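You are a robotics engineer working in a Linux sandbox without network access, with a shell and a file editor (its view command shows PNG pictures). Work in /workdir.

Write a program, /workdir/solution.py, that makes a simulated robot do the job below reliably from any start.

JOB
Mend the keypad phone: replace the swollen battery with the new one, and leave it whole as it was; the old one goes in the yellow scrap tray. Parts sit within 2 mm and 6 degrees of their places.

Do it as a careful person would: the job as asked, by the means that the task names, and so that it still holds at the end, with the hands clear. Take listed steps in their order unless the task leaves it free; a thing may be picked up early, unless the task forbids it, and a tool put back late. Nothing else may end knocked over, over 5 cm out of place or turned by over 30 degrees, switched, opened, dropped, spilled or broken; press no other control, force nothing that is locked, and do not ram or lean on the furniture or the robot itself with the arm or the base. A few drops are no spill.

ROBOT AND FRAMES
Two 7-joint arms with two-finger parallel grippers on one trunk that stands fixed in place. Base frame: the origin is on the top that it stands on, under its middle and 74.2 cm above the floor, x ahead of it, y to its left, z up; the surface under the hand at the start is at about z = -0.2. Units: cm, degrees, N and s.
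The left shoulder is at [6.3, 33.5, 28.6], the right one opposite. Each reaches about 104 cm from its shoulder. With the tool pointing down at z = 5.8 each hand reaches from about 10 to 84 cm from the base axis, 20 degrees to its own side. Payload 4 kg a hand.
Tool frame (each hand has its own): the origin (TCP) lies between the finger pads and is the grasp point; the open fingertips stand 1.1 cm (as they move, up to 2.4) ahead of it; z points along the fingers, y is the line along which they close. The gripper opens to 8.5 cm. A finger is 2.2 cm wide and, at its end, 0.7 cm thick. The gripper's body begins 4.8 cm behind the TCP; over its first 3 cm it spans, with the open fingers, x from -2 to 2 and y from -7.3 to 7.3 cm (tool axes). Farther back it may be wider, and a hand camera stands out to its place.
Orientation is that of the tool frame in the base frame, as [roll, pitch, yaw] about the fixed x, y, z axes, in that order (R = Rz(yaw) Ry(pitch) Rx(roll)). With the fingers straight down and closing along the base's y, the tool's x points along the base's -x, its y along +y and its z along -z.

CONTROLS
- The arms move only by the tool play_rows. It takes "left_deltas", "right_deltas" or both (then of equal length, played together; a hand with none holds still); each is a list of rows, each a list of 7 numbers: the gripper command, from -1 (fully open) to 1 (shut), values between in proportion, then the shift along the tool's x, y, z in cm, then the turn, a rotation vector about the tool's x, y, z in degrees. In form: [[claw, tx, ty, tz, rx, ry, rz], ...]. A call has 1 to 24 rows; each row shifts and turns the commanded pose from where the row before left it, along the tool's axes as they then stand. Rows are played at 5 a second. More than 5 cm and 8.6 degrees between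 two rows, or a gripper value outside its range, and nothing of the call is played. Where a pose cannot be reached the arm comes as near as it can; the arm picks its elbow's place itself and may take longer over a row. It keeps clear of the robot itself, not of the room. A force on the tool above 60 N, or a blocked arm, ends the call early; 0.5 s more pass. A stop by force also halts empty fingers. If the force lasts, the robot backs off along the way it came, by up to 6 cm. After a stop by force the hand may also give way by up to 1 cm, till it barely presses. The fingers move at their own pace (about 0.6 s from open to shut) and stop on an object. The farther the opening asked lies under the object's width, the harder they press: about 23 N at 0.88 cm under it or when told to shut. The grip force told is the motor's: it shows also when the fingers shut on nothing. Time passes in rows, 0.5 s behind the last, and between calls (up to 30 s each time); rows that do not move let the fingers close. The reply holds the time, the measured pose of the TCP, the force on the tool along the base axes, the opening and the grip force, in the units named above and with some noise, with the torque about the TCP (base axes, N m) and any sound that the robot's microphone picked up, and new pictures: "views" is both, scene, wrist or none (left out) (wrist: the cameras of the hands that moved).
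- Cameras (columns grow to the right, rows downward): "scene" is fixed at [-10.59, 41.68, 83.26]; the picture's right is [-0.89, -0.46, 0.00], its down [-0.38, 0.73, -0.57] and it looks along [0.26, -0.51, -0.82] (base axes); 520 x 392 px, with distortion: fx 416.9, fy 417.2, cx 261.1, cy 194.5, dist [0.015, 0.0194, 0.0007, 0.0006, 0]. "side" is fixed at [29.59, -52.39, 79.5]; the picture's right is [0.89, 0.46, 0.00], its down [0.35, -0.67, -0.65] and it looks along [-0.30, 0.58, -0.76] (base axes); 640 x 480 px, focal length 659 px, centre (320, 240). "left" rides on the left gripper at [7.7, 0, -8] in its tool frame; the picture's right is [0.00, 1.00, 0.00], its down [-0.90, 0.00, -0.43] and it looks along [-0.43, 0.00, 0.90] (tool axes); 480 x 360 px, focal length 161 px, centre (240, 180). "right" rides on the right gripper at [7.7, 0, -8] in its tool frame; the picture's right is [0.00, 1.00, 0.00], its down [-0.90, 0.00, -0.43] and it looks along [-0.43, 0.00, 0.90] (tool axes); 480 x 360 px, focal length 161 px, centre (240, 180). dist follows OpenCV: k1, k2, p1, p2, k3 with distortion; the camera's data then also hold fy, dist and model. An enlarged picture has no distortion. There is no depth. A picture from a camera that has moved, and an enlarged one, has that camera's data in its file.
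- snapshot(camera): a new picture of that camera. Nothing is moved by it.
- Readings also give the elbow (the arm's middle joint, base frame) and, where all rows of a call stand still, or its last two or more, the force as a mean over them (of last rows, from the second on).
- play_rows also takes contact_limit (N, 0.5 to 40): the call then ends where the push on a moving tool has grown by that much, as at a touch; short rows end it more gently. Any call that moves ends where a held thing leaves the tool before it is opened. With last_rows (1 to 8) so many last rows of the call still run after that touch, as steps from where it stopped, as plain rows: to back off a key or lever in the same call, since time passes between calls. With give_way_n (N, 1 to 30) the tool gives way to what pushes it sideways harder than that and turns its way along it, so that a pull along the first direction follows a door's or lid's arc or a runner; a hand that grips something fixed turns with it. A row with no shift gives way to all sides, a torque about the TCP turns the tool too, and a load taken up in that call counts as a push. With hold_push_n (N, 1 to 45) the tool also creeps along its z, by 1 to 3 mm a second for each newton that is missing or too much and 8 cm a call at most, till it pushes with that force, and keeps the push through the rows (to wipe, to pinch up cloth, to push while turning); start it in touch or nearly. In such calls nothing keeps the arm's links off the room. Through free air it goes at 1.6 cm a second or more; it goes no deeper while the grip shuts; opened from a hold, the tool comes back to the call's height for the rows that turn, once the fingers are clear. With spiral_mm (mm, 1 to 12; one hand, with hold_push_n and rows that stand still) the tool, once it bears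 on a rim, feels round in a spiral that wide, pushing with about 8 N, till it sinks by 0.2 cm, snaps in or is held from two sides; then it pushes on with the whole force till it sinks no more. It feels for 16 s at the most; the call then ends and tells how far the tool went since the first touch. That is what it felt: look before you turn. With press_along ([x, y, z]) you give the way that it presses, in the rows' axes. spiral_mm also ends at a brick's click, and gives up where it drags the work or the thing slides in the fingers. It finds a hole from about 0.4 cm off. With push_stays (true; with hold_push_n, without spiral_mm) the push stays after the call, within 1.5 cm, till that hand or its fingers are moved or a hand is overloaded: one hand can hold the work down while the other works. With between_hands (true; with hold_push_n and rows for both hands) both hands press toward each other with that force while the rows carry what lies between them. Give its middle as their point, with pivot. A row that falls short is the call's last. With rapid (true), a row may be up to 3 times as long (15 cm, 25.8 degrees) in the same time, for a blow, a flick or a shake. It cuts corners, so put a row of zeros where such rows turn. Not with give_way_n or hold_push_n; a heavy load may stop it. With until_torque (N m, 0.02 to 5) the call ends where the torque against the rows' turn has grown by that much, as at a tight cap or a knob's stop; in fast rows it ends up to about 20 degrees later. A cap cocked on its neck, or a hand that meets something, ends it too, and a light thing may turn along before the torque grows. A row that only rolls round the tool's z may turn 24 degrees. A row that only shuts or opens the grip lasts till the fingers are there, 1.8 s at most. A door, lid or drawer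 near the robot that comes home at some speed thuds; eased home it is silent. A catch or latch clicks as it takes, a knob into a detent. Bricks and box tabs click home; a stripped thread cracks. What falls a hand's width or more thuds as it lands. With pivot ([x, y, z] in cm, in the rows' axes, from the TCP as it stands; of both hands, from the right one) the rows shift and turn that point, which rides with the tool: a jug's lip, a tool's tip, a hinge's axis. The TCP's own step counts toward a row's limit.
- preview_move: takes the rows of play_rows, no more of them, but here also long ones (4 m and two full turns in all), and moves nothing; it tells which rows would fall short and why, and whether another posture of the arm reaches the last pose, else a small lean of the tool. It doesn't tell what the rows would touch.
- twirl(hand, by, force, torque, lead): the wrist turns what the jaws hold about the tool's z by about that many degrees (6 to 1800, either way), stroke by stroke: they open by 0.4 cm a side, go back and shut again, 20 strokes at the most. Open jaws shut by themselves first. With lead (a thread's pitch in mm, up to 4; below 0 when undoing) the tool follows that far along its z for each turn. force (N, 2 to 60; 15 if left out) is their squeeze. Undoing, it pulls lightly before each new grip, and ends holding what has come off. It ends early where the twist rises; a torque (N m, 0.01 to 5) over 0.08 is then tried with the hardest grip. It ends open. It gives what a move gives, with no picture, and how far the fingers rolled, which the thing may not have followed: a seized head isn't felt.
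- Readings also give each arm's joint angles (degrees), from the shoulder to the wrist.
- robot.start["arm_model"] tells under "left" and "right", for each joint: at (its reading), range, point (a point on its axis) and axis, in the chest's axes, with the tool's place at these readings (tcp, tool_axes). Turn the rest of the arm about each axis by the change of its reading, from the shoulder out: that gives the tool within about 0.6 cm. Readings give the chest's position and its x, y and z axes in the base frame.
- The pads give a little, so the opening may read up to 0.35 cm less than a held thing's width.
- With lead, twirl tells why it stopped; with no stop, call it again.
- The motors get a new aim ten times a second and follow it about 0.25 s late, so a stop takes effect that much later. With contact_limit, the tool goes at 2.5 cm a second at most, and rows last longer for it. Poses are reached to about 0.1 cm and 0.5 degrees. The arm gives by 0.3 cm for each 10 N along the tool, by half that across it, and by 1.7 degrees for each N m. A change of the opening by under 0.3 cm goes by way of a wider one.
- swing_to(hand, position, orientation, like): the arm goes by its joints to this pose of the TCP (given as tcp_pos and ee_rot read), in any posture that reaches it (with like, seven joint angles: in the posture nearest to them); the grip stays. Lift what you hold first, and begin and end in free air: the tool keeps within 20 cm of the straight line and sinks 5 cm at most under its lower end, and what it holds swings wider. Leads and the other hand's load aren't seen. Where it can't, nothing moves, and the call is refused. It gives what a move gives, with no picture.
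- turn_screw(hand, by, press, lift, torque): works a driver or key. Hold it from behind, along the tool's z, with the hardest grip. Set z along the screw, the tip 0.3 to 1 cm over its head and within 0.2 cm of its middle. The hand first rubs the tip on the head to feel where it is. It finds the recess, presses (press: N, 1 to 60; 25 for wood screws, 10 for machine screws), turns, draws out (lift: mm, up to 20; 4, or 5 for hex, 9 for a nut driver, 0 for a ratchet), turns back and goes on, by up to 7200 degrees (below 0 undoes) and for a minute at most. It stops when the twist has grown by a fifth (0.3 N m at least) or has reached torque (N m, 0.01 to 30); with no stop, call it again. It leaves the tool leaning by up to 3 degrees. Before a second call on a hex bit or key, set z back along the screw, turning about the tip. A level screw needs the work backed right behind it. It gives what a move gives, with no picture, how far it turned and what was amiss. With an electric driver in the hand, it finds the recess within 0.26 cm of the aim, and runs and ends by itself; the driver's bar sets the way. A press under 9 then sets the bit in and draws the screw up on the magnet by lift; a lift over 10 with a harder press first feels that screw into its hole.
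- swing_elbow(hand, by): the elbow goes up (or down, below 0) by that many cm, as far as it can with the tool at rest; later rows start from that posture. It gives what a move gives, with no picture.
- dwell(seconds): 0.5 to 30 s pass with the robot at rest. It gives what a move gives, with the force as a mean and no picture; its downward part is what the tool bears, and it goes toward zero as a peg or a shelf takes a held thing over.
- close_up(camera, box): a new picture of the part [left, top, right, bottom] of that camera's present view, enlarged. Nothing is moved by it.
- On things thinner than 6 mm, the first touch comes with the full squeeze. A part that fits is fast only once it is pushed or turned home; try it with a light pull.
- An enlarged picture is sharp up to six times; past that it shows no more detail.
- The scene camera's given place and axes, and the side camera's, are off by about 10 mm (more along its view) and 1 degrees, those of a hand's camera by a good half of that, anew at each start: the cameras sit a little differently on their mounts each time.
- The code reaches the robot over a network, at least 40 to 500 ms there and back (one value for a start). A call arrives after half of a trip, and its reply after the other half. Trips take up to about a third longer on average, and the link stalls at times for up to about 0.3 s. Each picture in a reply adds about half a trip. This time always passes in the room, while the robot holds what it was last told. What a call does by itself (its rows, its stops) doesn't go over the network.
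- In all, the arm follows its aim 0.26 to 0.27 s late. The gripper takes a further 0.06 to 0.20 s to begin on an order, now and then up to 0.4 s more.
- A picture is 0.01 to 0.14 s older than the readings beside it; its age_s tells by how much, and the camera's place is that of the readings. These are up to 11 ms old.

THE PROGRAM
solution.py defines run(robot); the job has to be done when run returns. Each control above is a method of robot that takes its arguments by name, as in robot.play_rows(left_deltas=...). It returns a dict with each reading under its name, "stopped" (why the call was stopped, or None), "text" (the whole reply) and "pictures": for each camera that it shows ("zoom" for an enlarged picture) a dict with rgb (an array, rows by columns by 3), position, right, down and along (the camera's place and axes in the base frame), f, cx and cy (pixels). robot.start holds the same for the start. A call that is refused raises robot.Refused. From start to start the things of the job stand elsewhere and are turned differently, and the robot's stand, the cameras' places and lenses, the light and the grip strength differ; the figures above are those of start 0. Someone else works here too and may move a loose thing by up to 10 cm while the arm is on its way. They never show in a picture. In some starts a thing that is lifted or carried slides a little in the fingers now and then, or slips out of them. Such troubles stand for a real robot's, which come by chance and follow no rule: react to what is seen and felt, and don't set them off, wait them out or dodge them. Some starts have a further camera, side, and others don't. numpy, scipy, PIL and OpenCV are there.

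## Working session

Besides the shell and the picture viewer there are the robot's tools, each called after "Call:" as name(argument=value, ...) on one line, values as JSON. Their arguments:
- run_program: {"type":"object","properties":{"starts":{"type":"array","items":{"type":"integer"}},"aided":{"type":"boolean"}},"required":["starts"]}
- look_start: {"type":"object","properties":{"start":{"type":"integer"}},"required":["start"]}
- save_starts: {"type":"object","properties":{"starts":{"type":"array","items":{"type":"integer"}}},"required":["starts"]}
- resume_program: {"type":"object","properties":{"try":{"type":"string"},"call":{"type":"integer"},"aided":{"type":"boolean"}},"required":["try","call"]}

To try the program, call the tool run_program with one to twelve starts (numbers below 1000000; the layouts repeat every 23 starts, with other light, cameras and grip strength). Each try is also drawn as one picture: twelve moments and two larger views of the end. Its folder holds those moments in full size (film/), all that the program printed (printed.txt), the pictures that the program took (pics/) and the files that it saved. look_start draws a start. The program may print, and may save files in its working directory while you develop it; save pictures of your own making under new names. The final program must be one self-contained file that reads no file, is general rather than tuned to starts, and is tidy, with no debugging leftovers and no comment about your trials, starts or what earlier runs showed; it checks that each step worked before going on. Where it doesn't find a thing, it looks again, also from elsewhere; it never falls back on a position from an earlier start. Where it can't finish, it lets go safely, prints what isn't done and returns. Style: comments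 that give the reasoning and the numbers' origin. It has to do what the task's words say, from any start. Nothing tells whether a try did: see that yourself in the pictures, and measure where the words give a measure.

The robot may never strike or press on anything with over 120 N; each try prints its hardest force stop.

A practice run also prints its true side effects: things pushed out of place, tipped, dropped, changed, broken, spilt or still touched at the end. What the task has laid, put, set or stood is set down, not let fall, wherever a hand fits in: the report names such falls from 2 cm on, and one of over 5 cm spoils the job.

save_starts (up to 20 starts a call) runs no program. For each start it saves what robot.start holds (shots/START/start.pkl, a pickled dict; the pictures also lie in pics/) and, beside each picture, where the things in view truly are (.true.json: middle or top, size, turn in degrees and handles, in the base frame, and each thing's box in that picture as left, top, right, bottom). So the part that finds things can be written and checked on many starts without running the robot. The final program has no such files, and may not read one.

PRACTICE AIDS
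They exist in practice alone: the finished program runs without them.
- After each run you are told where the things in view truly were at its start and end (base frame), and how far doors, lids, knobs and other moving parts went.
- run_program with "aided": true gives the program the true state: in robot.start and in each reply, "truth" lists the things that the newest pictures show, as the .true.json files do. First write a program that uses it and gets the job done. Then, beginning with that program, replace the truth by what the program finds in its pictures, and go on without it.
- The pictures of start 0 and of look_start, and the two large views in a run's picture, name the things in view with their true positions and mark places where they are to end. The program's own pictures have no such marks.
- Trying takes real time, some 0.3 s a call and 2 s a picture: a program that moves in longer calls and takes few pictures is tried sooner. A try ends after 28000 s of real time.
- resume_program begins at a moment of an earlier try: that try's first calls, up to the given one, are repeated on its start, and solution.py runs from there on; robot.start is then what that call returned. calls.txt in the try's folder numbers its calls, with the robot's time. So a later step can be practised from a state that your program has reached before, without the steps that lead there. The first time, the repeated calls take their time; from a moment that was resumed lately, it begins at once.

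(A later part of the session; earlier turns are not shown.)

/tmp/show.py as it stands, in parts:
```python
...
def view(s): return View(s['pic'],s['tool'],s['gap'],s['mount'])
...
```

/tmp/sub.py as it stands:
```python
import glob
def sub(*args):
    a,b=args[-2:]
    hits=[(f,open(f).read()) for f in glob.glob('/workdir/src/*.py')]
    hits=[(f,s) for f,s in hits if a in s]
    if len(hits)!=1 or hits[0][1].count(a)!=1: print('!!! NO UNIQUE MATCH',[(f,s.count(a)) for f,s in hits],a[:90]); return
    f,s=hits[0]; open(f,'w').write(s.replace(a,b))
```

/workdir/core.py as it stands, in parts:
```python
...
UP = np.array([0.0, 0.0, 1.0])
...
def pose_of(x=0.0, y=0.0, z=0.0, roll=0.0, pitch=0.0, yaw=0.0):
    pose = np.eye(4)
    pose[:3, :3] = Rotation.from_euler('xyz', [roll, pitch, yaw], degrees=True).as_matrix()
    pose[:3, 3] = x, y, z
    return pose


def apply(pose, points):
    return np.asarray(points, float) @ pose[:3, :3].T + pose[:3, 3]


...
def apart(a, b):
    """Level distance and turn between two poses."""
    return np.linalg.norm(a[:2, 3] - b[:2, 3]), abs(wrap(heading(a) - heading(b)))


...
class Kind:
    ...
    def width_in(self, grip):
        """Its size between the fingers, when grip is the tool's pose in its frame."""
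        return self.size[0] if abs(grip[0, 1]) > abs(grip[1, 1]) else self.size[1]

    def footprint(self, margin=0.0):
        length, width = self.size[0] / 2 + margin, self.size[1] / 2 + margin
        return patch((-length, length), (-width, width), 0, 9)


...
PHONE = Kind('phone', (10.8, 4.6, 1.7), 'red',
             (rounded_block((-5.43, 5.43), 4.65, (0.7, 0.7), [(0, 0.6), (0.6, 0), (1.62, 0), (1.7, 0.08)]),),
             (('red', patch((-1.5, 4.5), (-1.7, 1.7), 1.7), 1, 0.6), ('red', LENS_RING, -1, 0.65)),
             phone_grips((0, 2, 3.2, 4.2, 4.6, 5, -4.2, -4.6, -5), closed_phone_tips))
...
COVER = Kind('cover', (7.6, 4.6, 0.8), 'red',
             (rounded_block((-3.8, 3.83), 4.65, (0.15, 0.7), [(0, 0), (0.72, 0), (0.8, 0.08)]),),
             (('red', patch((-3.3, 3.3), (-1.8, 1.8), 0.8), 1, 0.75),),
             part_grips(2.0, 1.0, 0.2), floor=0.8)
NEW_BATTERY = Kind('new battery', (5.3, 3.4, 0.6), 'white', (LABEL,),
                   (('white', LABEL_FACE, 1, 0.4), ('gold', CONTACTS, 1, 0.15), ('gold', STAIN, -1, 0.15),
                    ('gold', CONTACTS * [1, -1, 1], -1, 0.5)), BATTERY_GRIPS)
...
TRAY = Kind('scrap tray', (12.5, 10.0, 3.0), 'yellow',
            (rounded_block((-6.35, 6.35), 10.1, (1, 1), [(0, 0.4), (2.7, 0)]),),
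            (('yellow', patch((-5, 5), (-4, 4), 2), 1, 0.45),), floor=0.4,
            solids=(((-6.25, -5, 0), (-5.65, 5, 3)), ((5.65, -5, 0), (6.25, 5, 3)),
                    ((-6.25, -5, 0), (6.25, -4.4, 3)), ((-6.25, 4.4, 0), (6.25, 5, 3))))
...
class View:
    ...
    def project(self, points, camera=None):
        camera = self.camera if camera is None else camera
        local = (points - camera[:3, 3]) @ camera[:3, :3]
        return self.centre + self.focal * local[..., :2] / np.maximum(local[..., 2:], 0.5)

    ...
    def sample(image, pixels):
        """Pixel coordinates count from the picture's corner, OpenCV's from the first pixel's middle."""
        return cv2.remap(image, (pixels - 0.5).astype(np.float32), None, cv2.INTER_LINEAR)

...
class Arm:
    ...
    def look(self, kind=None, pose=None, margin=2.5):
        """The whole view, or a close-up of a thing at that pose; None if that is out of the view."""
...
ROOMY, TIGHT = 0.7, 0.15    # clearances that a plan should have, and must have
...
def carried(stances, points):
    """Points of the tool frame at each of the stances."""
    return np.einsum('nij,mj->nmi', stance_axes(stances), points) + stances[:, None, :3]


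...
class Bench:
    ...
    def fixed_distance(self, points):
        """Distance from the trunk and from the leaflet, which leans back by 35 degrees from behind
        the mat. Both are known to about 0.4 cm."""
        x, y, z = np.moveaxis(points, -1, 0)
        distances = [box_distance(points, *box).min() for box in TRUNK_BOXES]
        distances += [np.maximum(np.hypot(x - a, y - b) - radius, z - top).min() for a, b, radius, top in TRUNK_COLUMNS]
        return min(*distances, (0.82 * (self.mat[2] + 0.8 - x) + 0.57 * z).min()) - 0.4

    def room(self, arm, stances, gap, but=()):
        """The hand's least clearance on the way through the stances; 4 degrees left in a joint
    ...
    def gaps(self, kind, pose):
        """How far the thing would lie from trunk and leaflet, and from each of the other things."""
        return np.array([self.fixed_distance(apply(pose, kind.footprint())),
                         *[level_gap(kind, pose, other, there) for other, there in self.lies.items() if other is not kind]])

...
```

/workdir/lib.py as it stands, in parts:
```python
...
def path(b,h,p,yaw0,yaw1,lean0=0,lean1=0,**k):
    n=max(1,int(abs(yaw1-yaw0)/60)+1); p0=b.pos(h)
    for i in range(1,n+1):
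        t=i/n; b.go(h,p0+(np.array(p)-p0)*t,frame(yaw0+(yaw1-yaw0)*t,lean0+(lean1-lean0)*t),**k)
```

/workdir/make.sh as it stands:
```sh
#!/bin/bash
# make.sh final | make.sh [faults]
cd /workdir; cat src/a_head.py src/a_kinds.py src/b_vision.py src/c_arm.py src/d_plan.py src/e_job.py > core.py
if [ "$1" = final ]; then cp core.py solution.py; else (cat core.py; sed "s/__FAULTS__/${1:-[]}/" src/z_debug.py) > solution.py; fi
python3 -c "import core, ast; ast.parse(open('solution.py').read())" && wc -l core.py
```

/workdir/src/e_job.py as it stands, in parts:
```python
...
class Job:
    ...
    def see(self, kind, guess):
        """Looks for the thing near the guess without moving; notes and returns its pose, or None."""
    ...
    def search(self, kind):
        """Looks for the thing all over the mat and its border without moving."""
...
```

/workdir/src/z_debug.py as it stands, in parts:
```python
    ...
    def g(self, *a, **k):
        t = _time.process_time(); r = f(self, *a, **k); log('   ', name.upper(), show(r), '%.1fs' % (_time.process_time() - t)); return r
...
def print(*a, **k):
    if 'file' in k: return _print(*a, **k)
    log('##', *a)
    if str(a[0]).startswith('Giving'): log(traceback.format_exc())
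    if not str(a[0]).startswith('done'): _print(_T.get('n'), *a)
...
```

```bash
cd /workdir; grep -E 'SEE swollen battery \(|PLAN \(|##|\|g 4\.[23].* [0-9.]* \|J' runs/051_start143/log.txt | awk '/fingers closed/{c++} c>=1' | grep -v -E '\|g 4\.[23][0-9]* 0\.[0-3] ' | sed 's/|J.*//; s/match.*//' | uniq | cut -c1-130 | head -36; python3 /tmp/show.py 051_start143 $(grep -E '^  (155|175|197|218) LOOK' runs/051_start143/log.txt | grep -o '#[0-9]*' | tr -d '#')
```

```text
## the fingers closed to 4.31 cm, not on the swollen battery
    SEE swollen battery (21.75 6.40 -0.04 | -0.0 0.0 -119.0) TRUE (21.9 6.4 0.0 | tilt 0 yaw -119.0) 
    SEE swollen battery (21.76 6.40 -0.08 | -0.0 0.0 -119.0) TRUE (21.9 6.4 0.0 | tilt 0 yaw -119.0) 
    PLAN ('right', '(-0.00 -1.72 2.46 | 180.0 -27.0 90.0)', '(4.63 14.60 0.40 | 0.0 0.0 -119.0)') 1.3s
    SEE swollen battery (21.65 6.59 1.09 | -16.2 -0.3 -119.2) TRUE (21.9 6.4 0.0 | tilt 0 yaw -119.0) 
## the fingers closed to 4.25 cm, not on the swollen battery
    SEE swollen battery (21.74 6.38 -0.05 | -0.0 -0.0 -119.0) TRUE (21.9 6.4 0.0 | tilt 0 yaw -119.0) 
    SEE swollen battery (21.75 6.39 -0.03 | -0.0 0.0 -119.0) TRUE (21.9 6.4 0.0 | tilt 0 yaw -119.0) 
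    PLAN ('right', '(-0.00 -1.72 2.46 | 180.0 -27.0 90.0)', '(4.61 14.63 0.40 | 0.0 0.0 -119.0)') 1.9s
    SEE swollen battery (21.66 6.60 1.05 | -16.3 -1.4 -119.3) TRUE (21.9 6.4 0.0 | tilt 0 yaw -119.0) 
## the fingers closed to 4.28 cm, not on the swollen battery
    SEE swollen battery (21.75 6.40 -0.03 | -0.0 -0.0 -118.9) TRUE (21.9 6.4 0.0 | tilt 0 yaw -119.0) 
    SEE swollen battery (21.74 6.42 -0.08 | -0.0 -0.0 -119.0) TRUE (21.9 6.4 0.0 | tilt 0 yaw -119.0) 
    PLAN ('right', '(-0.00 -1.72 2.46 | 180.0 -27.0 90.0)', '(4.61 14.63 0.40 | 0.0 0.0 -119.0)') 1.3s
    SEE swollen battery (21.64 6.58 1.05 | -15.7 -0.6 -119.3) TRUE (21.9 6.4 0.0 | tilt 0 yaw -119.0) 
## the fingers closed to 4.27 cm, not on the swollen battery
    SEE swollen battery (21.72 6.41 -0.03 | -0.0 -0.0 -119.0) TRUE (21.9 6.4 0.0 | tilt 0 yaw -119.0) 
    SEE swollen battery (21.73 6.38 -0.02 | -0.0 -0.0 -118.9) TRUE (21.9 6.4 0.0 | tilt 0 yaw -119.0) 
    PLAN ('right', '(-0.00 -1.72 2.46 | 180.0 -27.0 90.0)', '(4.61 14.62 0.40 | 0.0 0.0 -118.9)') 2.1s
    SEE swollen battery (21.68 6.61 1.12 | -16.0 0.6 -119.1) TRUE (21.9 6.4 0.0 | tilt 0 yaw -119.0) 
## the fingers closed to 4.32 cm, not on the swollen battery
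    SEE swollen battery (21.71 6.41 -0.02 | -0.0 -0.0 -119.0) TRUE (21.9 6.4 0.0 | tilt 0 yaw -119.0) 
    SEE swollen battery (21.74 6.39 -0.05 | -0.0 0.0 -119.0) TRUE (21.9 6.4 0.0 | tilt 0 yaw -119.0) 
    PLAN ('right', '(-0.00 -1.72 2.46 | 180.0 -27.0 90.0)', '(4.61 14.62 0.40 | 0.0 0.0 -119.0)') 2.0s
    SEE swollen battery (21.65 6.57 1.07 | -16.6 0.3 -119.1) TRUE (21.9 6.4 0.0 | tilt 0 yaw -119.0) 
## the fingers closed to 4.34 cm, not on the swollen battery
    SEE swollen battery (21.73 6.40 -0.04 | -0.0 0.0 -119.0) TRUE (21.9 6.4 0.0 | tilt 0 yaw -119.0) 
    SEE swollen battery (21.72 6.37 -0.03 | -0.0 0.0 -119.0) TRUE (21.9 6.4 0.0 | tilt 0 yaw -119.0) 
    PLAN ('right', '(-0.00 -1.72 2.46 | 180.0 -27.0 90.0)', '(4.60 14.61 0.40 | 0.0 0.0 -118.9)') 1.9s
    SEE swollen battery (21.64 6.58 1.08 | -16.1 -0.9 -119.2) TRUE (21.9 6.4 0.0 | tilt 0 yaw -119.0) 
## the fingers closed to 4.3 cm, not on the swollen battery
    SEE swollen battery (21.74 6.39 0.01 | -0.0 -0.0 -119.0) TRUE (21.9 6.4 0.0 | tilt 0 yaw -119.0) 
    SEE swollen battery (21.74 6.39 -0.06 | -0.0 0.0 -118.9) TRUE (21.9 6.4 0.0 | tilt 0 yaw -119.0) 
    PLAN ('right', '(-0.00 -1.72 2.46 | 180.0 -27.0 90.0)', '(4.61 14.61 0.40 | 0.0 0.0 -118.9)') 1.8s
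    SEE swollen battery (21.77 6.40 0.06 | -0.0 0.0 -119.0) TRUE (21.9 6.4 0.0 | tilt 0 yaw -119.0) 
## there is no free way for the swollen battery
```

View /tmp/m.png

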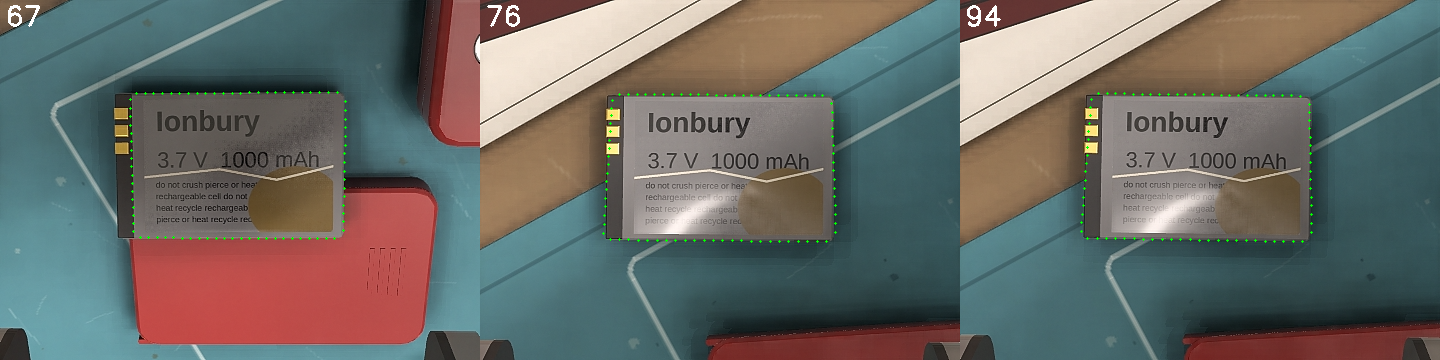

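```bash
cd /workdir; cat > /tmp/e18.py <<'EOF'
import sys; sys.path.insert(0,'/tmp')
from sub import sub
sub('''        """The room of the hand and of what it holds on a way that passes over the other things."""
        load = carried(way, apply(np.linalg.inv(grip), kind.footprint()))
        return min(self.room(arm, way, kind.width_in(grip), self.lies), self.fixed_distance(load) + 0.4)
''','''        """The room of the hand and of what it holds on a way that passes over the other things.
        The load's room at the way's ends has to do."""
        load = carried(way, apply(np.linalg.inv(grip), kind.footprint()))
        allowance = max(ROOMY - self.fixed_distance(load[[0, -1]]), 0)
        return min(self.room(arm, way, kind.width_in(grip), self.lies), self.fixed_distance(load) + allowance)
''')
sub('''np.linalg.norm((tool - tried)[:3, 3]) < 0.7 and''','''apart(tool, tried)[0] < 0.7 and''')
sub('''        if rests or self.arm.calibrated and not kind.is_part:
''','''        # The stand is inferred from the first sight of the battery, so that sight must count as it is.
        alone = kind in self.bench.lies and self.bench.gaps(kind, pose)[1:].min(initial=1) > 0.5
        if rests or self.arm.calibrated and (alone or not kind.is_part):
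''')
sub('''        for guess in self.arm.look().search(kind, np.clip(last[2, 3], 0, 1) + kind.size[2], area, count=4):
            if apart(guess, last)[1] > 90:
                guess = guess @ pose_of(yaw=180)
            if (pose := self.see(kind, guess)) is not None:
''','''        view = self.arm.look()
        for guess in view.search(kind, np.clip(last[2, 3], 0, 1) + kind.size[2], area, count=4):
            if apart(guess, last)[1] > 90:
                guess = guess @ pose_of(yaw=180)
            # Half hidden by the fingers, one red thing could pass for another.
            if view.in_sight(kind, guess) > 0.75 and (pose := self.see(kind, guess)) is not None:
''')
sub('''    def shows(self, kind, pose):
''','''    def in_sight(self, kind, pose):
        """The share of the thing's top that is neither hidden nor out of the picture."""
        return self.sample(self.open, self.project(apply(pose, kind.footprint() + kind.size[2] * UP))[None]).mean()

    def shows(self, kind, pose):
''')
EOF
python3 /tmp/e18.py; ./make.sh; cat > /tmp/t1.py <<'EOF'
import sys; sys.path.insert(0,'/tmp')
from show import *
import glob
area=np.add((-2.8,-27.8,22.6,28),(-3,-5,2,5))
S=load('051_start143')
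for n,s in enumerate(S):
    if s['kind'] is None and s['held'] and s['call']<135:
        v=view(s); print(n,s['call'],[(g[:2,3].round(1),round(float(v.in_sight(COVER,g)),2)) for g in v.search(COVER,.8,area,count=4)])
# true things from the first lookout
worst={}
for d in glob.glob('/workdir/runs/04[26]*'):
    S=load(d.split('/')[-1])
    for s in S:
        if s['kind'] is None and not s['held'] and s['truth']:
            v=view(s)
            for name,k in (('red keypad phone',PHONE),('yellow scrap tray',TRAY),('new battery',NEW_BATTERY),('battery cover',COVER)):
                if name in s['truth']:
                    t=s['truth'][name]; worst[name]=min(worst.get(name,9),float(v.in_sight(k,pose_of(*t['centre'][:2],t['foot_top_z'][0],yaw=t['yaw']))))
print(worst)
EOF
python3 /tmp/t1.py
```

```text
1596 core.py
43 119 [(array([19.2, -0.4]), 0.53), (array([17.4,  0.6]), 0.54), (array([17.6, -1.6]), 0.77), (array([19.6,  1.6]), 0.73)]
49 125 [(array([19.2, -0.4]), 0.53), (array([17.4,  0.6]), 0.54), (array([17.6, -1.6]), 0.77), (array([19.6,  1.6]), 0.73)]
55 131 [(array([19.2, -0.4]), 0.53), (array([17.4,  0.6]), 0.54), (array([17.6, -1.6]), 0.77), (array([19.6,  1.6]), 0.73)]
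{'red keypad phone': 1.0, 'yellow scrap tray': 0.9876543283462524, 'new battery': 1.0, 'battery cover': 1.0}
```

```bash
cd /workdir; cat make.sh; wc -l src/*; cat src/a_head.py src/a_kinds.py src/b_vision.py
```

```text
#!/bin/bash
# make.sh final | make.sh [faults]
cd /workdir; cat src/a_head.py src/a_kinds.py src/b_vision.py src/c_arm.py src/d_plan.py src/e_job.py > core.py
if [ "$1" = final ]; then cp core.py solution.py; else (cat core.py; sed "s/__FAULTS__/${1:-[]}/" src/z_debug.py) > solution.py; fi
python3 -c "import core, ast; ast.parse(open('solution.py').read())" && wc -l core.py
  118 src/a_head.py
  119 src/a_kinds.py
  260 src/b_vision.py
  212 src/c_arm.py
  301 src/d_plan.py
  586 src/e_job.py
  118 src/z_debug.py
 1714 total
"""Mend the keypad phone: cover off, swollen battery to the tray, new one in, cover on.

The cover only comes off while the body is held down, and the two hands fit side by side
only in a small region ahead of the trunk. So the phone is slid there first and put back
at the end. Everything is measured with the hand cameras, which are first calibrated on
the phone. Units are cm, degrees and N; poses are 4x4 matrices in the base frame.
"""
import functools
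import itertools
import re
from dataclasses import dataclass, replace
from typing import NamedTuple

import cv2
import numpy as np
from scipy.optimize import least_squares
from scipy.spatial.transform import Rotation

UP = np.array([0.0, 0.0, 1.0])


class GiveUp(Exception):
    """The job cannot be taken further."""


class Setback(Exception):
    """One attempt at a step failed; the step may be tried again after a new look."""


class Dropped(Setback):
    def __init__(self, kind, pose):
        super().__init__(f'the {kind.name} slipped out of the fingers')
        self.kind, self.pose = kind, pose


# ---------------------------------------------------------------- geometry

def pose_of(x=0.0, y=0.0, z=0.0, roll=0.0, pitch=0.0, yaw=0.0):
    pose = np.eye(4)
    pose[:3, :3] = Rotation.from_euler('xyz', [roll, pitch, yaw], degrees=True).as_matrix()
    pose[:3, 3] = x, y, z
    return pose


def apply(pose, points):
    return np.asarray(points, float) @ pose[:3, :3].T + pose[:3, 3]


def heading(pose):
    return np.degrees(np.arctan2(pose[1, 0], pose[0, 0]))


def tilt(pose):
    return np.degrees(np.arccos(np.clip(pose[2, 2], -1, 1)))


def levelled(pose):
    return pose_of(*pose[:3, 3], yaw=heading(pose))


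def wrap(angle):
    return (angle + 180) % 360 - 180


def apart(a, b):
    """Level distance and turn between two poses."""
    return np.linalg.norm(a[:2, 3] - b[:2, 3]), abs(wrap(heading(a) - heading(b)))


def ramp(value, zero, one):
    return np.clip((value - zero) / (one - zero), 0, 1)


def box_corners(low, high):
    return np.array(list(itertools.product(*zip(low, high))), float)


def box_distance(points, low, high):
    """Signed distance of points from a box with edges along the axes."""
    out = np.maximum(np.asarray(low) - points, points - np.asarray(high))
    return np.linalg.norm(np.maximum(out, 0), axis=-1) + np.minimum(out.max(axis=-1), 0)


def rounded_block(x_range, width, radii, rings):
    """Corners of a convex block: a rectangle whose -x and +x ends are rounded by the two
    radii, repeated at each (height, inset) ring."""
    points = []
    for (z, inset), (end, side) in itertools.product(rings, itertools.product((0, 1), (-1, 1))):
        way, radius = 2 * end - 1, max(radii[end], inset)
        for angle in np.radians([0, 22.5, 45, 67.5, 90]):
            points.append([x_range[end] - way * (radius - (radius - inset) * np.cos(angle)),
                           side * (width / 2 - radius + (radius - inset) * np.sin(angle)), z])
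    return np.array(points)


# ---------------------------------------------------------------- the hand's shape

def finger_reach(gap):
    """How far the fingertips stand ahead of the TCP; they swing forward as they close."""
    return float(np.interp(gap, [0, 2, 3.4, 4.6, 5.6, 7, 8.5], [2.4, 2.4, 2.33, 2.17, 1.97, 1.6, 1.1]))


def hand_boxes(gap):
    """Boxes round the hand in the tool frame: the gripper first, then what is mounted on it."""
    pad, tip = gap / 2, finger_reach(gap)
    finger = [((-1.1, pad, tip - 1), (1.1, pad + 0.7, tip)),
              ((-1.1, pad, tip - 4), (1.1, pad + 1.3, tip - 0.6)),
              ((-1.5, pad, tip - 6.2), (1.5, pad + 3.5, tip - 4.2)),
              ((-1.3, 2, -8.6), (1.3, 6.3 + 0.09 * gap, tip - 6.2))]
    mirrored = [((low[0], -high[1], low[2]), (high[0], -low[1], high[2])) for low, high in finger]
    gripper = finger + mirrored + [((-2, -4.3, -10.7), (2, 4.3, -4.8))]
    mounted = [((-5.7, -1.8, -12.5), (-3.2, 1.8, -8.6)),
               ((3.5, -1.4, -13), (10, 1.4, -8)),
               ((3, -4.6, -17.2), (7.9, 4.6, -14.5)),
               ((-3.5, -3.5, -25), (3.5, 3.5, -10.7))]
    return gripper, mounted


# ---------------------------------------------------------------- the things

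class Grip(NamedTuple):
    shift: float    # from the thing's middle
    tips: float     # the fingertips' height over its underside
    lean: float = 0.0    # of the hand, the way of the shift
    by_ends: bool = False


@dataclass(eq=False)
class Kind:
    """A thing's own frame lies under its middle, with x along it, away from the lens or contacts."""
    name: str
    size: tuple
    colour: str = ''      # the map in which it stands out
    blocks: tuple = ()    # convex pieces that give its outline
    signs: tuple = ()     # (colour, spots, +1 or -1, bound): its share there is over or under the bound
    grips: tuple = ()     # best first
    floor: float = 0.0    # height at which a part rests in or on it
    solids: tuple = ()    # the boxes that fingers must keep out of, if not the whole box
    upturned: tuple = ()  # the signs when it lies on its back

    @property
    def box(self):
        return np.multiply(self.size, (-0.5, -0.5, 0)), np.multiply(self.size, (0.5, 0.5, 1))

    @property
    def is_part(self):
        """A part is short enough to be gripped by its ends, and may come to lean on other things."""
        return self.size[0] < 8

    def width_in(self, grip):
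        """Its size between the fingers, when grip is the tool's pose in its frame."""
        return self.size[0] if abs(grip[0, 1]) > abs(grip[1, 1]) else self.size[1]

    def footprint(self, margin=0.0):
        length, width = self.size[0] / 2 + margin, self.size[1] / 2 + margin
        return patch((-length, length), (-width, width), 0, 9)


def patch(x_range, y_range, z, count=7):
    return np.array(list(itertools.product(np.linspace(*x_range, count), np.linspace(*y_range, count), [z])))


def phone_grips(shifts, tips):
    """Close to the trunk the phone has to be taken by one end, with the hand leaning away."""
    places = sorted(itertools.product(shifts, (0, 12, -12, 20, -20, 27, -27)),
                    key=lambda place: abs(place[0]) / 4.6 + abs(place[1]) / 20)
    return tuple(Grip(shift, tips(shift, lean), lean) for shift, lean in places)


def part_grips(along, across, tips):
    """A part that leans on something can be taken only near its low end or its low side, and one
    that lies close to the trunk only with the hand leaning away."""
    return (*(Grip(shift, tips) for shift in (0, along, -along)),
            *(Grip(shift, tips, by_ends=True) for shift in (0, across, -across)),
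            *(Grip(shift, tips) for shift in (1.5 * along, -1.5 * along)),
            *(Grip(shift, tips, by_ends=True) for shift in (1.7 * across, -1.7 * across)),
            *(Grip(shift * np.sign(lean), tips, lean, by_ends) for lean in (15, -15, 27, -27)
              for shift, by_ends in ((0, False), (0, True), (along, False), (across, True))))


def closed_phone_tips(shift, lean):
    """Pads that press on body and cover at once can spring the catch. So they stay beyond the
    cover's end at x = -2.2, or over its seam, which is 0.9 cm up and curves away from x = 4.75."""
    return 0.3 if shift < -2.2 else 1.05 - max(shift + 1.1 - 4.75, 0) * np.tan(np.radians(max(lean, 0)))


# Sizes and features as measured on the parts in calibrated close-ups.
LENS_RING = np.array([[-4.17 + 0.36 * np.cos(a), 0.36 * np.sin(a), 1.7] for a in np.arange(12) * np.pi / 6])
BATTERY_GRIPS = part_grips(1.4, 0.8, 0.15)
# A battery is known by its label alone: its sides lie in shade and its contacts' end is black.
LABEL = rounded_block((-2.32, 2.64), 3.41, (0.05, 0.1), [(0.6, 0)])
LABEL_FACE = patch((-2, 2.3), (-1.4, 1.4), 0.6, 15)
CONTACTS = patch((-2.55, -2.45), (0.35, 1.3), 0.6)
STAIN = patch((0.7, 2.2), (-1.4, -0.3), 0.6)

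PHONE = Kind('phone', (10.8, 4.6, 1.7), 'red',
             (rounded_block((-5.43, 5.43), 4.65, (0.7, 0.7), [(0, 0.6), (0.6, 0), (1.62, 0), (1.7, 0.08)]),),
             (('red', patch((-1.5, 4.5), (-1.7, 1.7), 1.7), 1, 0.6), ('red', LENS_RING, -1, 0.65)),
             phone_grips((0, 2, 3.2, 4.2, 4.6, 5, -4.2, -4.6, -5), closed_phone_tips))
OPEN_PHONE = Kind('open phone', (10.8, 4.6, 1.7), 'solid',
                  (rounded_block((-5.46, 5.46), 4.71, (0.7, 0.7), [(0, 0.6), (0.6, 0), (0.9, 0)]),
                   rounded_block((-5.46, -2.2), 4.71, (0.7, 0.7), [(0.6, 0), (1.62, 0), (1.7, 0.03)])),
                  (('red', patch((-4.9, -2.7), (-1.7, 1.7), 1.7), 1, 0.6),
                   ('red', patch((0, 4.5), (-1.5, 1.5), 1.3), -1, 0.5)),
                  phone_grips((0, 2, -2, 3.2, -3.2, 4.4, -4.4), lambda shift, lean: 0.2), floor=0.9,
                  # The body, the lens end, and the bay's walls with their finger gap.
                  solids=(((-5.4, -2.3, 0), (5.4, 2.3, 0.9)), ((-5.4, -2.3, 0), (-2.2, 2.3, 1.7)),
                          ((-2.2, -2.1, 0), (0, 2.1, 1.3)), ((2.9, -2.1, 0), (5.2, 2.1, 1.3))))
COVER = Kind('cover', (7.6, 4.6, 0.8), 'red',
             (rounded_block((-3.8, 3.83), 4.65, (0.15, 0.7), [(0, 0), (0.72, 0), (0.8, 0.08)]),),
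             (('red', patch((-3.3, 3.3), (-1.8, 1.8), 0.8), 1, 0.75),),
             part_grips(2.0, 1.0, 0.2), floor=0.8)
NEW_BATTERY = Kind('new battery', (5.3, 3.4, 0.6), 'white', (LABEL,),
                   (('white', LABEL_FACE, 1, 0.4), ('gold', CONTACTS, 1, 0.15), ('gold', STAIN, -1, 0.15),
                    ('gold', CONTACTS * [1, -1, 1], -1, 0.5)), BATTERY_GRIPS)
# Lifted out of the shade, the battery's plain end shows as white as its label.
HELD_BATTERY = replace(NEW_BATTERY, blocks=(np.vstack([LABEL, [[2.6, 1.6, 0.02], [2.6, -1.6, 0.02]]]),))
OLD_BATTERY = Kind('swollen battery', (5.3, 3.4, 0.6), 'grey', (LABEL,),
                   (('grey', LABEL_FACE, 1, 0.4), ('gold', STAIN, 1, 0.15)), BATTERY_GRIPS,
                   upturned=(('grey', LABEL_FACE, 1, 0.8), ('gold', np.vstack([CONTACTS, CONTACTS * [-1, -1, 1]]), -1, 0.03)))
TRAY = Kind('scrap tray', (12.5, 10.0, 3.0), 'yellow',
            (rounded_block((-6.35, 6.35), 10.1, (1, 1), [(0, 0.4), (2.7, 0)]),),
            (('yellow', patch((-5, 5), (-4, 4), 2), 1, 0.45),), floor=0.4,
            solids=(((-6.25, -5, 0), (-5.65, 5, 3)), ((5.65, -5, 0), (6.25, 5, 3)),
                    ((-6.25, -5, 0), (6.25, -4.4, 3)), ((-6.25, 4.4, 0), (6.25, 5, 3))))
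# The new battery waits on a small block, on a pad that juts out by 2 cm all round.
STAND = Kind('stand', (9.3, 7.4, 1.2), floor=1.2,
             solids=(((-4.65, -3.7, 0), (4.65, 3.7, 0.2)), ((-2.4, -1.2, 0), (2.4, 1.2, 1.2))))
# Stands for whatever a carried part has run into, until the next look round.
OBSTACLE = Kind('obstacle', (9, 9, 3))

# Where the parts sit in the phone's frame.
BAY = pose_of(1.45, 0, 0.9)
COVER_SEAT = pose_of(1.6, 0, 0.9)
BATTERY_IN_BAY = tuple(apply(BAY, NEW_BATTERY.box))


# ---------------------------------------------------------------- seeing

# How far a thing may be off a guess (x, y, z, roll, pitch, yaw in its own axes).
LEANING = (2, 2, 1, 25, 25, 10)
LOOSE = (2, 2, 1, 8, 8, 10)
LEVEL = (2, 2, 1, 1e-3, 1e-3, 10)
LYING = (2, 2, 1e-3, 1e-3, 1e-3, 10)
GRIPPED = (1, 0.3, 0.3, 2, 6, 2)
STEADY = (0.2, 0.2, 0.1, 1, 1, 1)
FLAT = 6.0    # the tilt that one view may find in a thing that lies flat


def camera_pose(picture):
    return np.vstack([np.column_stack([picture[key] for key in ('right', 'down', 'along', 'position')]), [0, 0, 0, 1]])


class View:
    """One picture of a hand camera, sorted into the colours that tell the things apart."""

    def __init__(self, picture, tool, gap, mount):
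        self.given = camera_pose(picture)
        self.focal, self.centre = picture['f'], np.array([picture['cx'], picture['cy']], float)
        self.tool, self.gap = tool, gap
        self.colours = self.sort_colours(cv2.GaussianBlur(picture['rgb'].astype(np.float32), (0, 0), 0.7))
        self.set_mount(mount)

    @staticmethod
    def sort_colours(rgb):
        """Maps from 0 to 1. The teal mat, (0.65, 1, 1.05) in white light, is the reference
        that takes out brightness and colour cast."""
        teal = (rgb[..., 1:].min(axis=2) > 1.2 * rgb[..., 0]) & (rgb[..., 1] > 25)
        mat = np.median(rgb[teal], axis=0) if teal.mean() > 0.005 else np.float32([72, 111, 116])
        r, g, b = np.moveaxis(rgb / mat * np.float32([0.65, 1, 1.05]), 2, 0) + 0.02
        warm, blue, light = (r - g) / (r + g), b / g, (r + g + b) / 3
        # warm is -0.2 on the mat, 0 on grey and over 0.2 on the phone; blue is 1 on all of
        # these, 0.7 on the wooden bench and 0.4 on the tray; light is 0.7 on the grey pad.
        neutral = ramp(abs(warm), 0.12, 0.06) * ramp(blue, 0.72, 0.85)
        return dict(teal=ramp(warm, -0.08, -0.15) * ramp(blue, 0.85, 0.95),
                    solid=ramp(warm, -0.19, 0.05) * ramp(blue, 0.72, 0.85),
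                    red=ramp(warm, -0.1, 0.25) * ramp(blue, 0.72, 0.85),
                    yellow=ramp(blue, 0.65, 0.48) * ramp(warm, -0.02, 0.04),
                    gold=ramp(blue, 0.94, 0.8) * ramp(warm, 0.25, 0.15) * ramp(light, 0.3, 0.45),
                    white=neutral * ramp(light, 0.7, 1.3),
                    grey=neutral * ramp(light, 0.4, 0.75))

    def set_mount(self, mount):
        """mount is the camera's true pose in its given one. Also marks what the gripper hides."""
        self.camera = self.given @ mount
        self.open = np.ones(self.colours['red'].shape, np.float32)
        for low, high in hand_boxes(self.gap)[0]:
            corners = apply(self.tool, box_corners(np.subtract(low, 0.15), np.add(high, 0.15)))
            cv2.fillConvexPoly(self.open, cv2.convexHull(self.project(corners).astype(np.int32)), 0.0)

    def hide(self, kind, pose):
        """Marks what a thing in the foreground hides."""
        corners = apply(pose, box_corners(kind.box[0] - 0.15, kind.box[1] + 0.15))
        cv2.fillConvexPoly(self.open, cv2.convexHull(self.project(corners).astype(np.int32)), 0.0)

    def project(self, points, camera=None):
        camera = self.camera if camera is None else camera
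        local = (points - camera[:3, 3]) @ camera[:3, :3]
        return self.centre + self.focal * local[..., :2] / np.maximum(local[..., 2:], 0.5)

    @staticmethod
    def sample(image, pixels):
        """Pixel coordinates count from the picture's corner, OpenCV's from the first pixel's middle."""
        return cv2.remap(image, (pixels - 0.5).astype(np.float32), None, cv2.INTER_LINEAR)

    def share(self, colour, pose, spots):
        """Mean of a colour over spots of a thing; nan where they cannot be seen."""
        pixels = self.project(apply(pose, spots))[None]
        seen = self.sample(self.open, pixels) > 0.99
        return float(self.sample(self.colours[colour], pixels)[seen].mean()) if seen.mean() > 0.3 else np.nan

    def in_sight(self, kind, pose):
        """The share of the thing's top that is neither hidden nor out of the picture."""
        return self.sample(self.open, self.project(apply(pose, kind.footprint() + kind.size[2] * UP))[None]).mean()

    def shows(self, kind, pose):
        """By how much the least clear of the kind's signs is met there; below 0 where one is not."""
        def margin(colour, spots, sense, bound):
            return float(np.nan_to_num(sense * (self.share(colour, pose, spots) - bound), nan=-1))
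        return max(min(margin(*sign) for sign in signs) for signs in (kind.signs, kind.upturned) if signs)

    def outline(self, kind, pose):
        """Points on the thing, 0.2 cm apart, that form its outline here, and the outline's normals."""
        flat = [self.project(apply(pose, block)).astype(np.float32) for block in kind.blocks]
        hulls = [cv2.convexHull(pixels, returnPoints=False)[:, 0] for pixels in flat]
        points, normals = [], []
        for block, pixels, hull in zip(kind.blocks, flat, hulls):
            others = [p[h] for p, h in zip(flat, hulls) if p is not pixels]
            for a, b in zip(hull, np.roll(hull, -1)):
                du, dv = pixels[b] - pixels[a]
                count = round(np.linalg.norm(block[b] - block[a]) / 0.2)
                for part in (np.arange(count) + 0.5) / max(count, 1):
                    pixel = tuple(map(float, pixels[a] + part * (pixels[b] - pixels[a])))
                    if all(cv2.pointPolygonTest(other, pixel, True) < -0.5 for other in others):
                        points.append(block[a] + part * (block[b] - block[a]))
                        normals.append(np.array([dv, -du]) / np.hypot(du, dv))
        return np.array(points), np.array(normals)

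    def edge_marks(self, kind, pose, reach):
        """For each outline point the place, within reach (cm), where the thing's colour ends."""
        points, normals = self.outline(kind, pose)
        scale = self.focal / np.linalg.norm(pose[:3, 3] - self.camera[:3, 3])
        span = max(reach * scale, 2.5)
        steps = np.arange(-span - 2, span + 2.1, 0.5)
        lines = self.project(apply(pose, points))[:, None] + steps[:, None] * normals[:, None]
        colour, seen = self.sample(self.colours[kind.colour], lines), self.sample(self.open, lines) > 0.99
        fall = (colour[:, :-8] - colour[:, 8:]) * seen[:, :-8] * seen[:, 8:]
        best = np.argmax(fall * (1 - 0.3 * (steps[4:-4] / span) ** 2), axis=1)
        rows = np.arange(len(points))
        # The edge is the centre of the fall over the four pixels round the steepest place.
        drops = np.maximum(-np.diff(colour[rows[:, None], best[:, None] + np.arange(9)]), 0) + 1e-9
        shift = steps[best] + drops @ (0.25 + 0.5 * np.arange(8)) / drops.sum(axis=1)
        good = fall[rows, best] > 0.3
        pixels = self.project(apply(pose, points)) + shift[:, None] * normals
        return Marks(points[good], pixels[good], normals[good] / scale, int(seen[:, len(steps) // 2].sum()))

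    def search(self, kind, height, area, count=3):
        """Best places for the thing's top, a rectangle of its colour with none round it, in a
        map of the area (x0, y0, x1, y1) at that height."""
        cell, (length, width) = 0.2, kind.size[:2]
        xs, ys = np.arange(area[0] - 7, area[2] + 7, cell), np.arange(area[1] - 7, area[3] + 7, cell)
        pixels = self.project(np.dstack([*np.meshgrid(xs, ys), np.full((len(ys), len(xs)), height)]))
        seen = self.sample(self.open, pixels)
        colour = self.sample(self.colours[kind.colour], pixels) * seen
        half = int((np.hypot(length, width) / 2 + 1.2) / cell)
        u, v = np.meshgrid(*[cell * np.arange(-half, half + 1)] * 2)
        scores, turns = [], np.arange(0, 180, 6)
        for c, s in zip(np.cos(np.radians(turns)), np.sin(np.radians(turns))):
            beyond = np.maximum(abs(c * u + s * v) - length / 2, abs(c * v - s * u) - width / 2)
            means = []
            for part in (beyond < 0, (beyond > 0.2) & (beyond < 1)):
                kernel = (part / part.sum()).astype(np.float32)
                means.append(cv2.filter2D(colour, -1, kernel) / np.maximum(cv2.filter2D(seen, -1, kernel), 0.6))
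            scores.append(means[0] - means[1])
        x, y = np.meshgrid(xs, ys)
        turn = turns[np.argmax(scores, axis=0)]
        score = np.max(scores, axis=0) * ((x >= area[0]) & (x <= area[2]) & (y >= area[1]) & (y <= area[3]))
        for _ in range(count):
            at = np.unravel_index(score.argmax(), score.shape)
            if score[at] < 0.25:
                return
            yield pose_of(x[at], y[at], height - kind.size[2], yaw=turn[at])
            score[np.hypot(x - x[at], y - y[at]) < 2] = 0


@dataclass
class Marks:
    """Edges found in one view; the normals are scaled so that misses come out in cm."""
    points: np.ndarray
    pixels: np.ndarray
    normals: np.ndarray
    looked_for: int

    def misses(self, view, pose, camera=None):
        return ((view.project(apply(pose, self.points), camera) - self.pixels) * self.normals).sum(axis=1)


def solve(misses, spread, scatter):
    """Least squares in which misses far over scatter (cm) count little and the unknowns are
    expected within their spread. Misses along an edge go together, hence the weight of a third."""
    def terms(x):
        miss = misses(x * spread) / scatter
        return np.r_[np.sign(miss) * np.sqrt(np.log1p(miss ** 2)) / 3, x]
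    return least_squares(terms, np.zeros(len(spread)), method='lm', max_nfev=200).x * spread


def fit(kind, guess, views, spread, reach=0.8):
    """Draws the thing's outline onto the edges in the views. spread tells how far it may be off
    the guess, in its own axes. Returns the pose and the share of the outline that matches."""
    pose = guess
    for reach in (reach, reach / 2, 0.2, 0.12):
        marks = [view.edge_marks(kind, pose, reach) for view in views]
        if sum(len(m.points) for m in marks) < 15:
            return guess, 0.0

        def misses(change):
            return np.concatenate([m.misses(v, guess @ pose_of(*change)) for m, v in zip(marks, views)])
        change = solve(misses, np.array(spread, float), reach / 3)
        pose = guess @ pose_of(*change)
    return pose, (abs(misses(change)) < 0.1).sum() / max(sum(m.looked_for for m in marks), 40)


def calibrate(kind, views, poses):
    """The camera's mounting error, from views of one thing that lies flat on the mat; poses
    are the fits to the single views. Returns it, the thing's pose and the worst view's misfit."""
    # The cameras sit some 0.5 cm and 0.5 degrees off; the thing's place is left free.
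    spread = np.array([0.7] * 3 + [0.7] * 3 + [5, 5, 10])
    for _ in range(2):
        marks = [view.edge_marks(kind, pose, 0.15) for view, pose in zip(views, poses)]

        def unpack(x):
            return pose_of(*x[:6]), pose_of(*(poses[0][:2, 3] + x[6:8]), yaw=heading(poses[0]) + x[8])

        def misses(x):
            mount, pose = unpack(x)
            return [m.misses(view, pose, view.given @ mount) for m, view in zip(marks, views)]
        x = least_squares(lambda x: np.r_[np.concatenate(misses(x)), 0.1 * x / spread], np.zeros(9),
                          loss='soft_l1', f_scale=0.05).x
        (mount, pose), misfit = unpack(x), max(np.percentile(abs(m), 75) if len(m) else 1 for m in misses(x))
        poses = [pose] * len(views)
        for view in views:
            view.set_mount(mount)
    return mount, pose, misfit


def fit_leaning(kind, pose, view):
    """The best fit for a part with one edge on the mat and the other propped up on something.
    Each trial pose keeps the middle of its top on the same line of sight."""
    top, eye = kind.size[2] * UP, view.camera[:3, 3]
    sight = apply(pose, top) - eye
    fits = []
    for roll, pitch in ((22, 0), (-22, 0), (42, 0), (-42, 0), (0, 18), (0, -18)):
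        start = pose_of(yaw=heading(pose)) @ pose_of(roll=roll, pitch=pitch)
        height = apply(start, top)[2] - apply(start, box_corners(*kind.box))[:, 2].min()
        start[:3, 3] = eye + sight * (height - eye[2]) / sight[2] - apply(start, top)
        fits.append(fit(kind, start, [view], LOOSE))
    return max(fits, key=lambda result: result[1])


def recognise(kind, guess, view):
    """The thing's pose if the view shows it within some 3 cm of the guess, else None."""
    if kind.is_part and tilt(guess) > FLAT:
        # Edges against a thing of the same colour are lost, so one view may mislead about a part
        # that leans. It is enough if it bears out what is known.
        pose, match = fit(kind, guess, [view], STEADY, reach=0.3)
        if match > 0.7 and view.shows(kind, pose) > 0:
            return pose
    x, y, z = guess[:3, 3]
    starts = itertools.chain([guess], view.search(kind, z + kind.size[2], (x - 3, y - 3, x + 3, y + 3)))
    for start in starts:
        # The outline is much the same either way round; where the signs are too, the guess decides.
        ways = sorted([start, start @ pose_of(yaw=180)], key=lambda way: apart(way, guess)[1])
        fits = [fit(kind, way, [view], LOOSE) for way in ways]
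        clearness = [view.shows(kind, pose) if match > 0.6 else -1 for pose, match in fits]
        pose, match = fits[clearness[1] > max(clearness[0] + 0.15, 0)]
        if kind.is_part and 0.3 < match < 0.9:
            leaning, leaning_match = fit_leaning(kind, pose, view)
            if leaning_match > match + 0.08:
                pose, match = leaning, leaning_match
        if match > 0.6 and view.shows(kind, pose) > 0:
            # One view tells a tilt poorly, so a level pose that fits as well is preferred.
            level, level_match = fit(kind, levelled(pose), [view], LEVEL)
            return level if level_match > match - 0.1 else pose
    return None


def find_mat(view):
    """The mat's extent (x0, y0, x1, y1): the largest teal patch of the bench."""
    x, y = np.meshgrid(np.arange(-15, 45, 0.25), np.arange(-45, 45, 0.25))
    teal = view.sample(view.colours['teal'], view.project(np.dstack([x, y, 0 * x]))) > 0.5
    count, labels = cv2.connectedComponents(cv2.morphologyEx(teal.astype(np.uint8), cv2.MORPH_CLOSE, np.ones((3, 3))))
    if count < 2:
        raise GiveUp('the work mat is not in sight')
    mat = labels == 1 + np.bincount(labels[labels > 0] - 1).argmax()
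    return x[mat].min(), y[mat].min(), np.percentile(x[mat], 99.5), y[mat].max()
```

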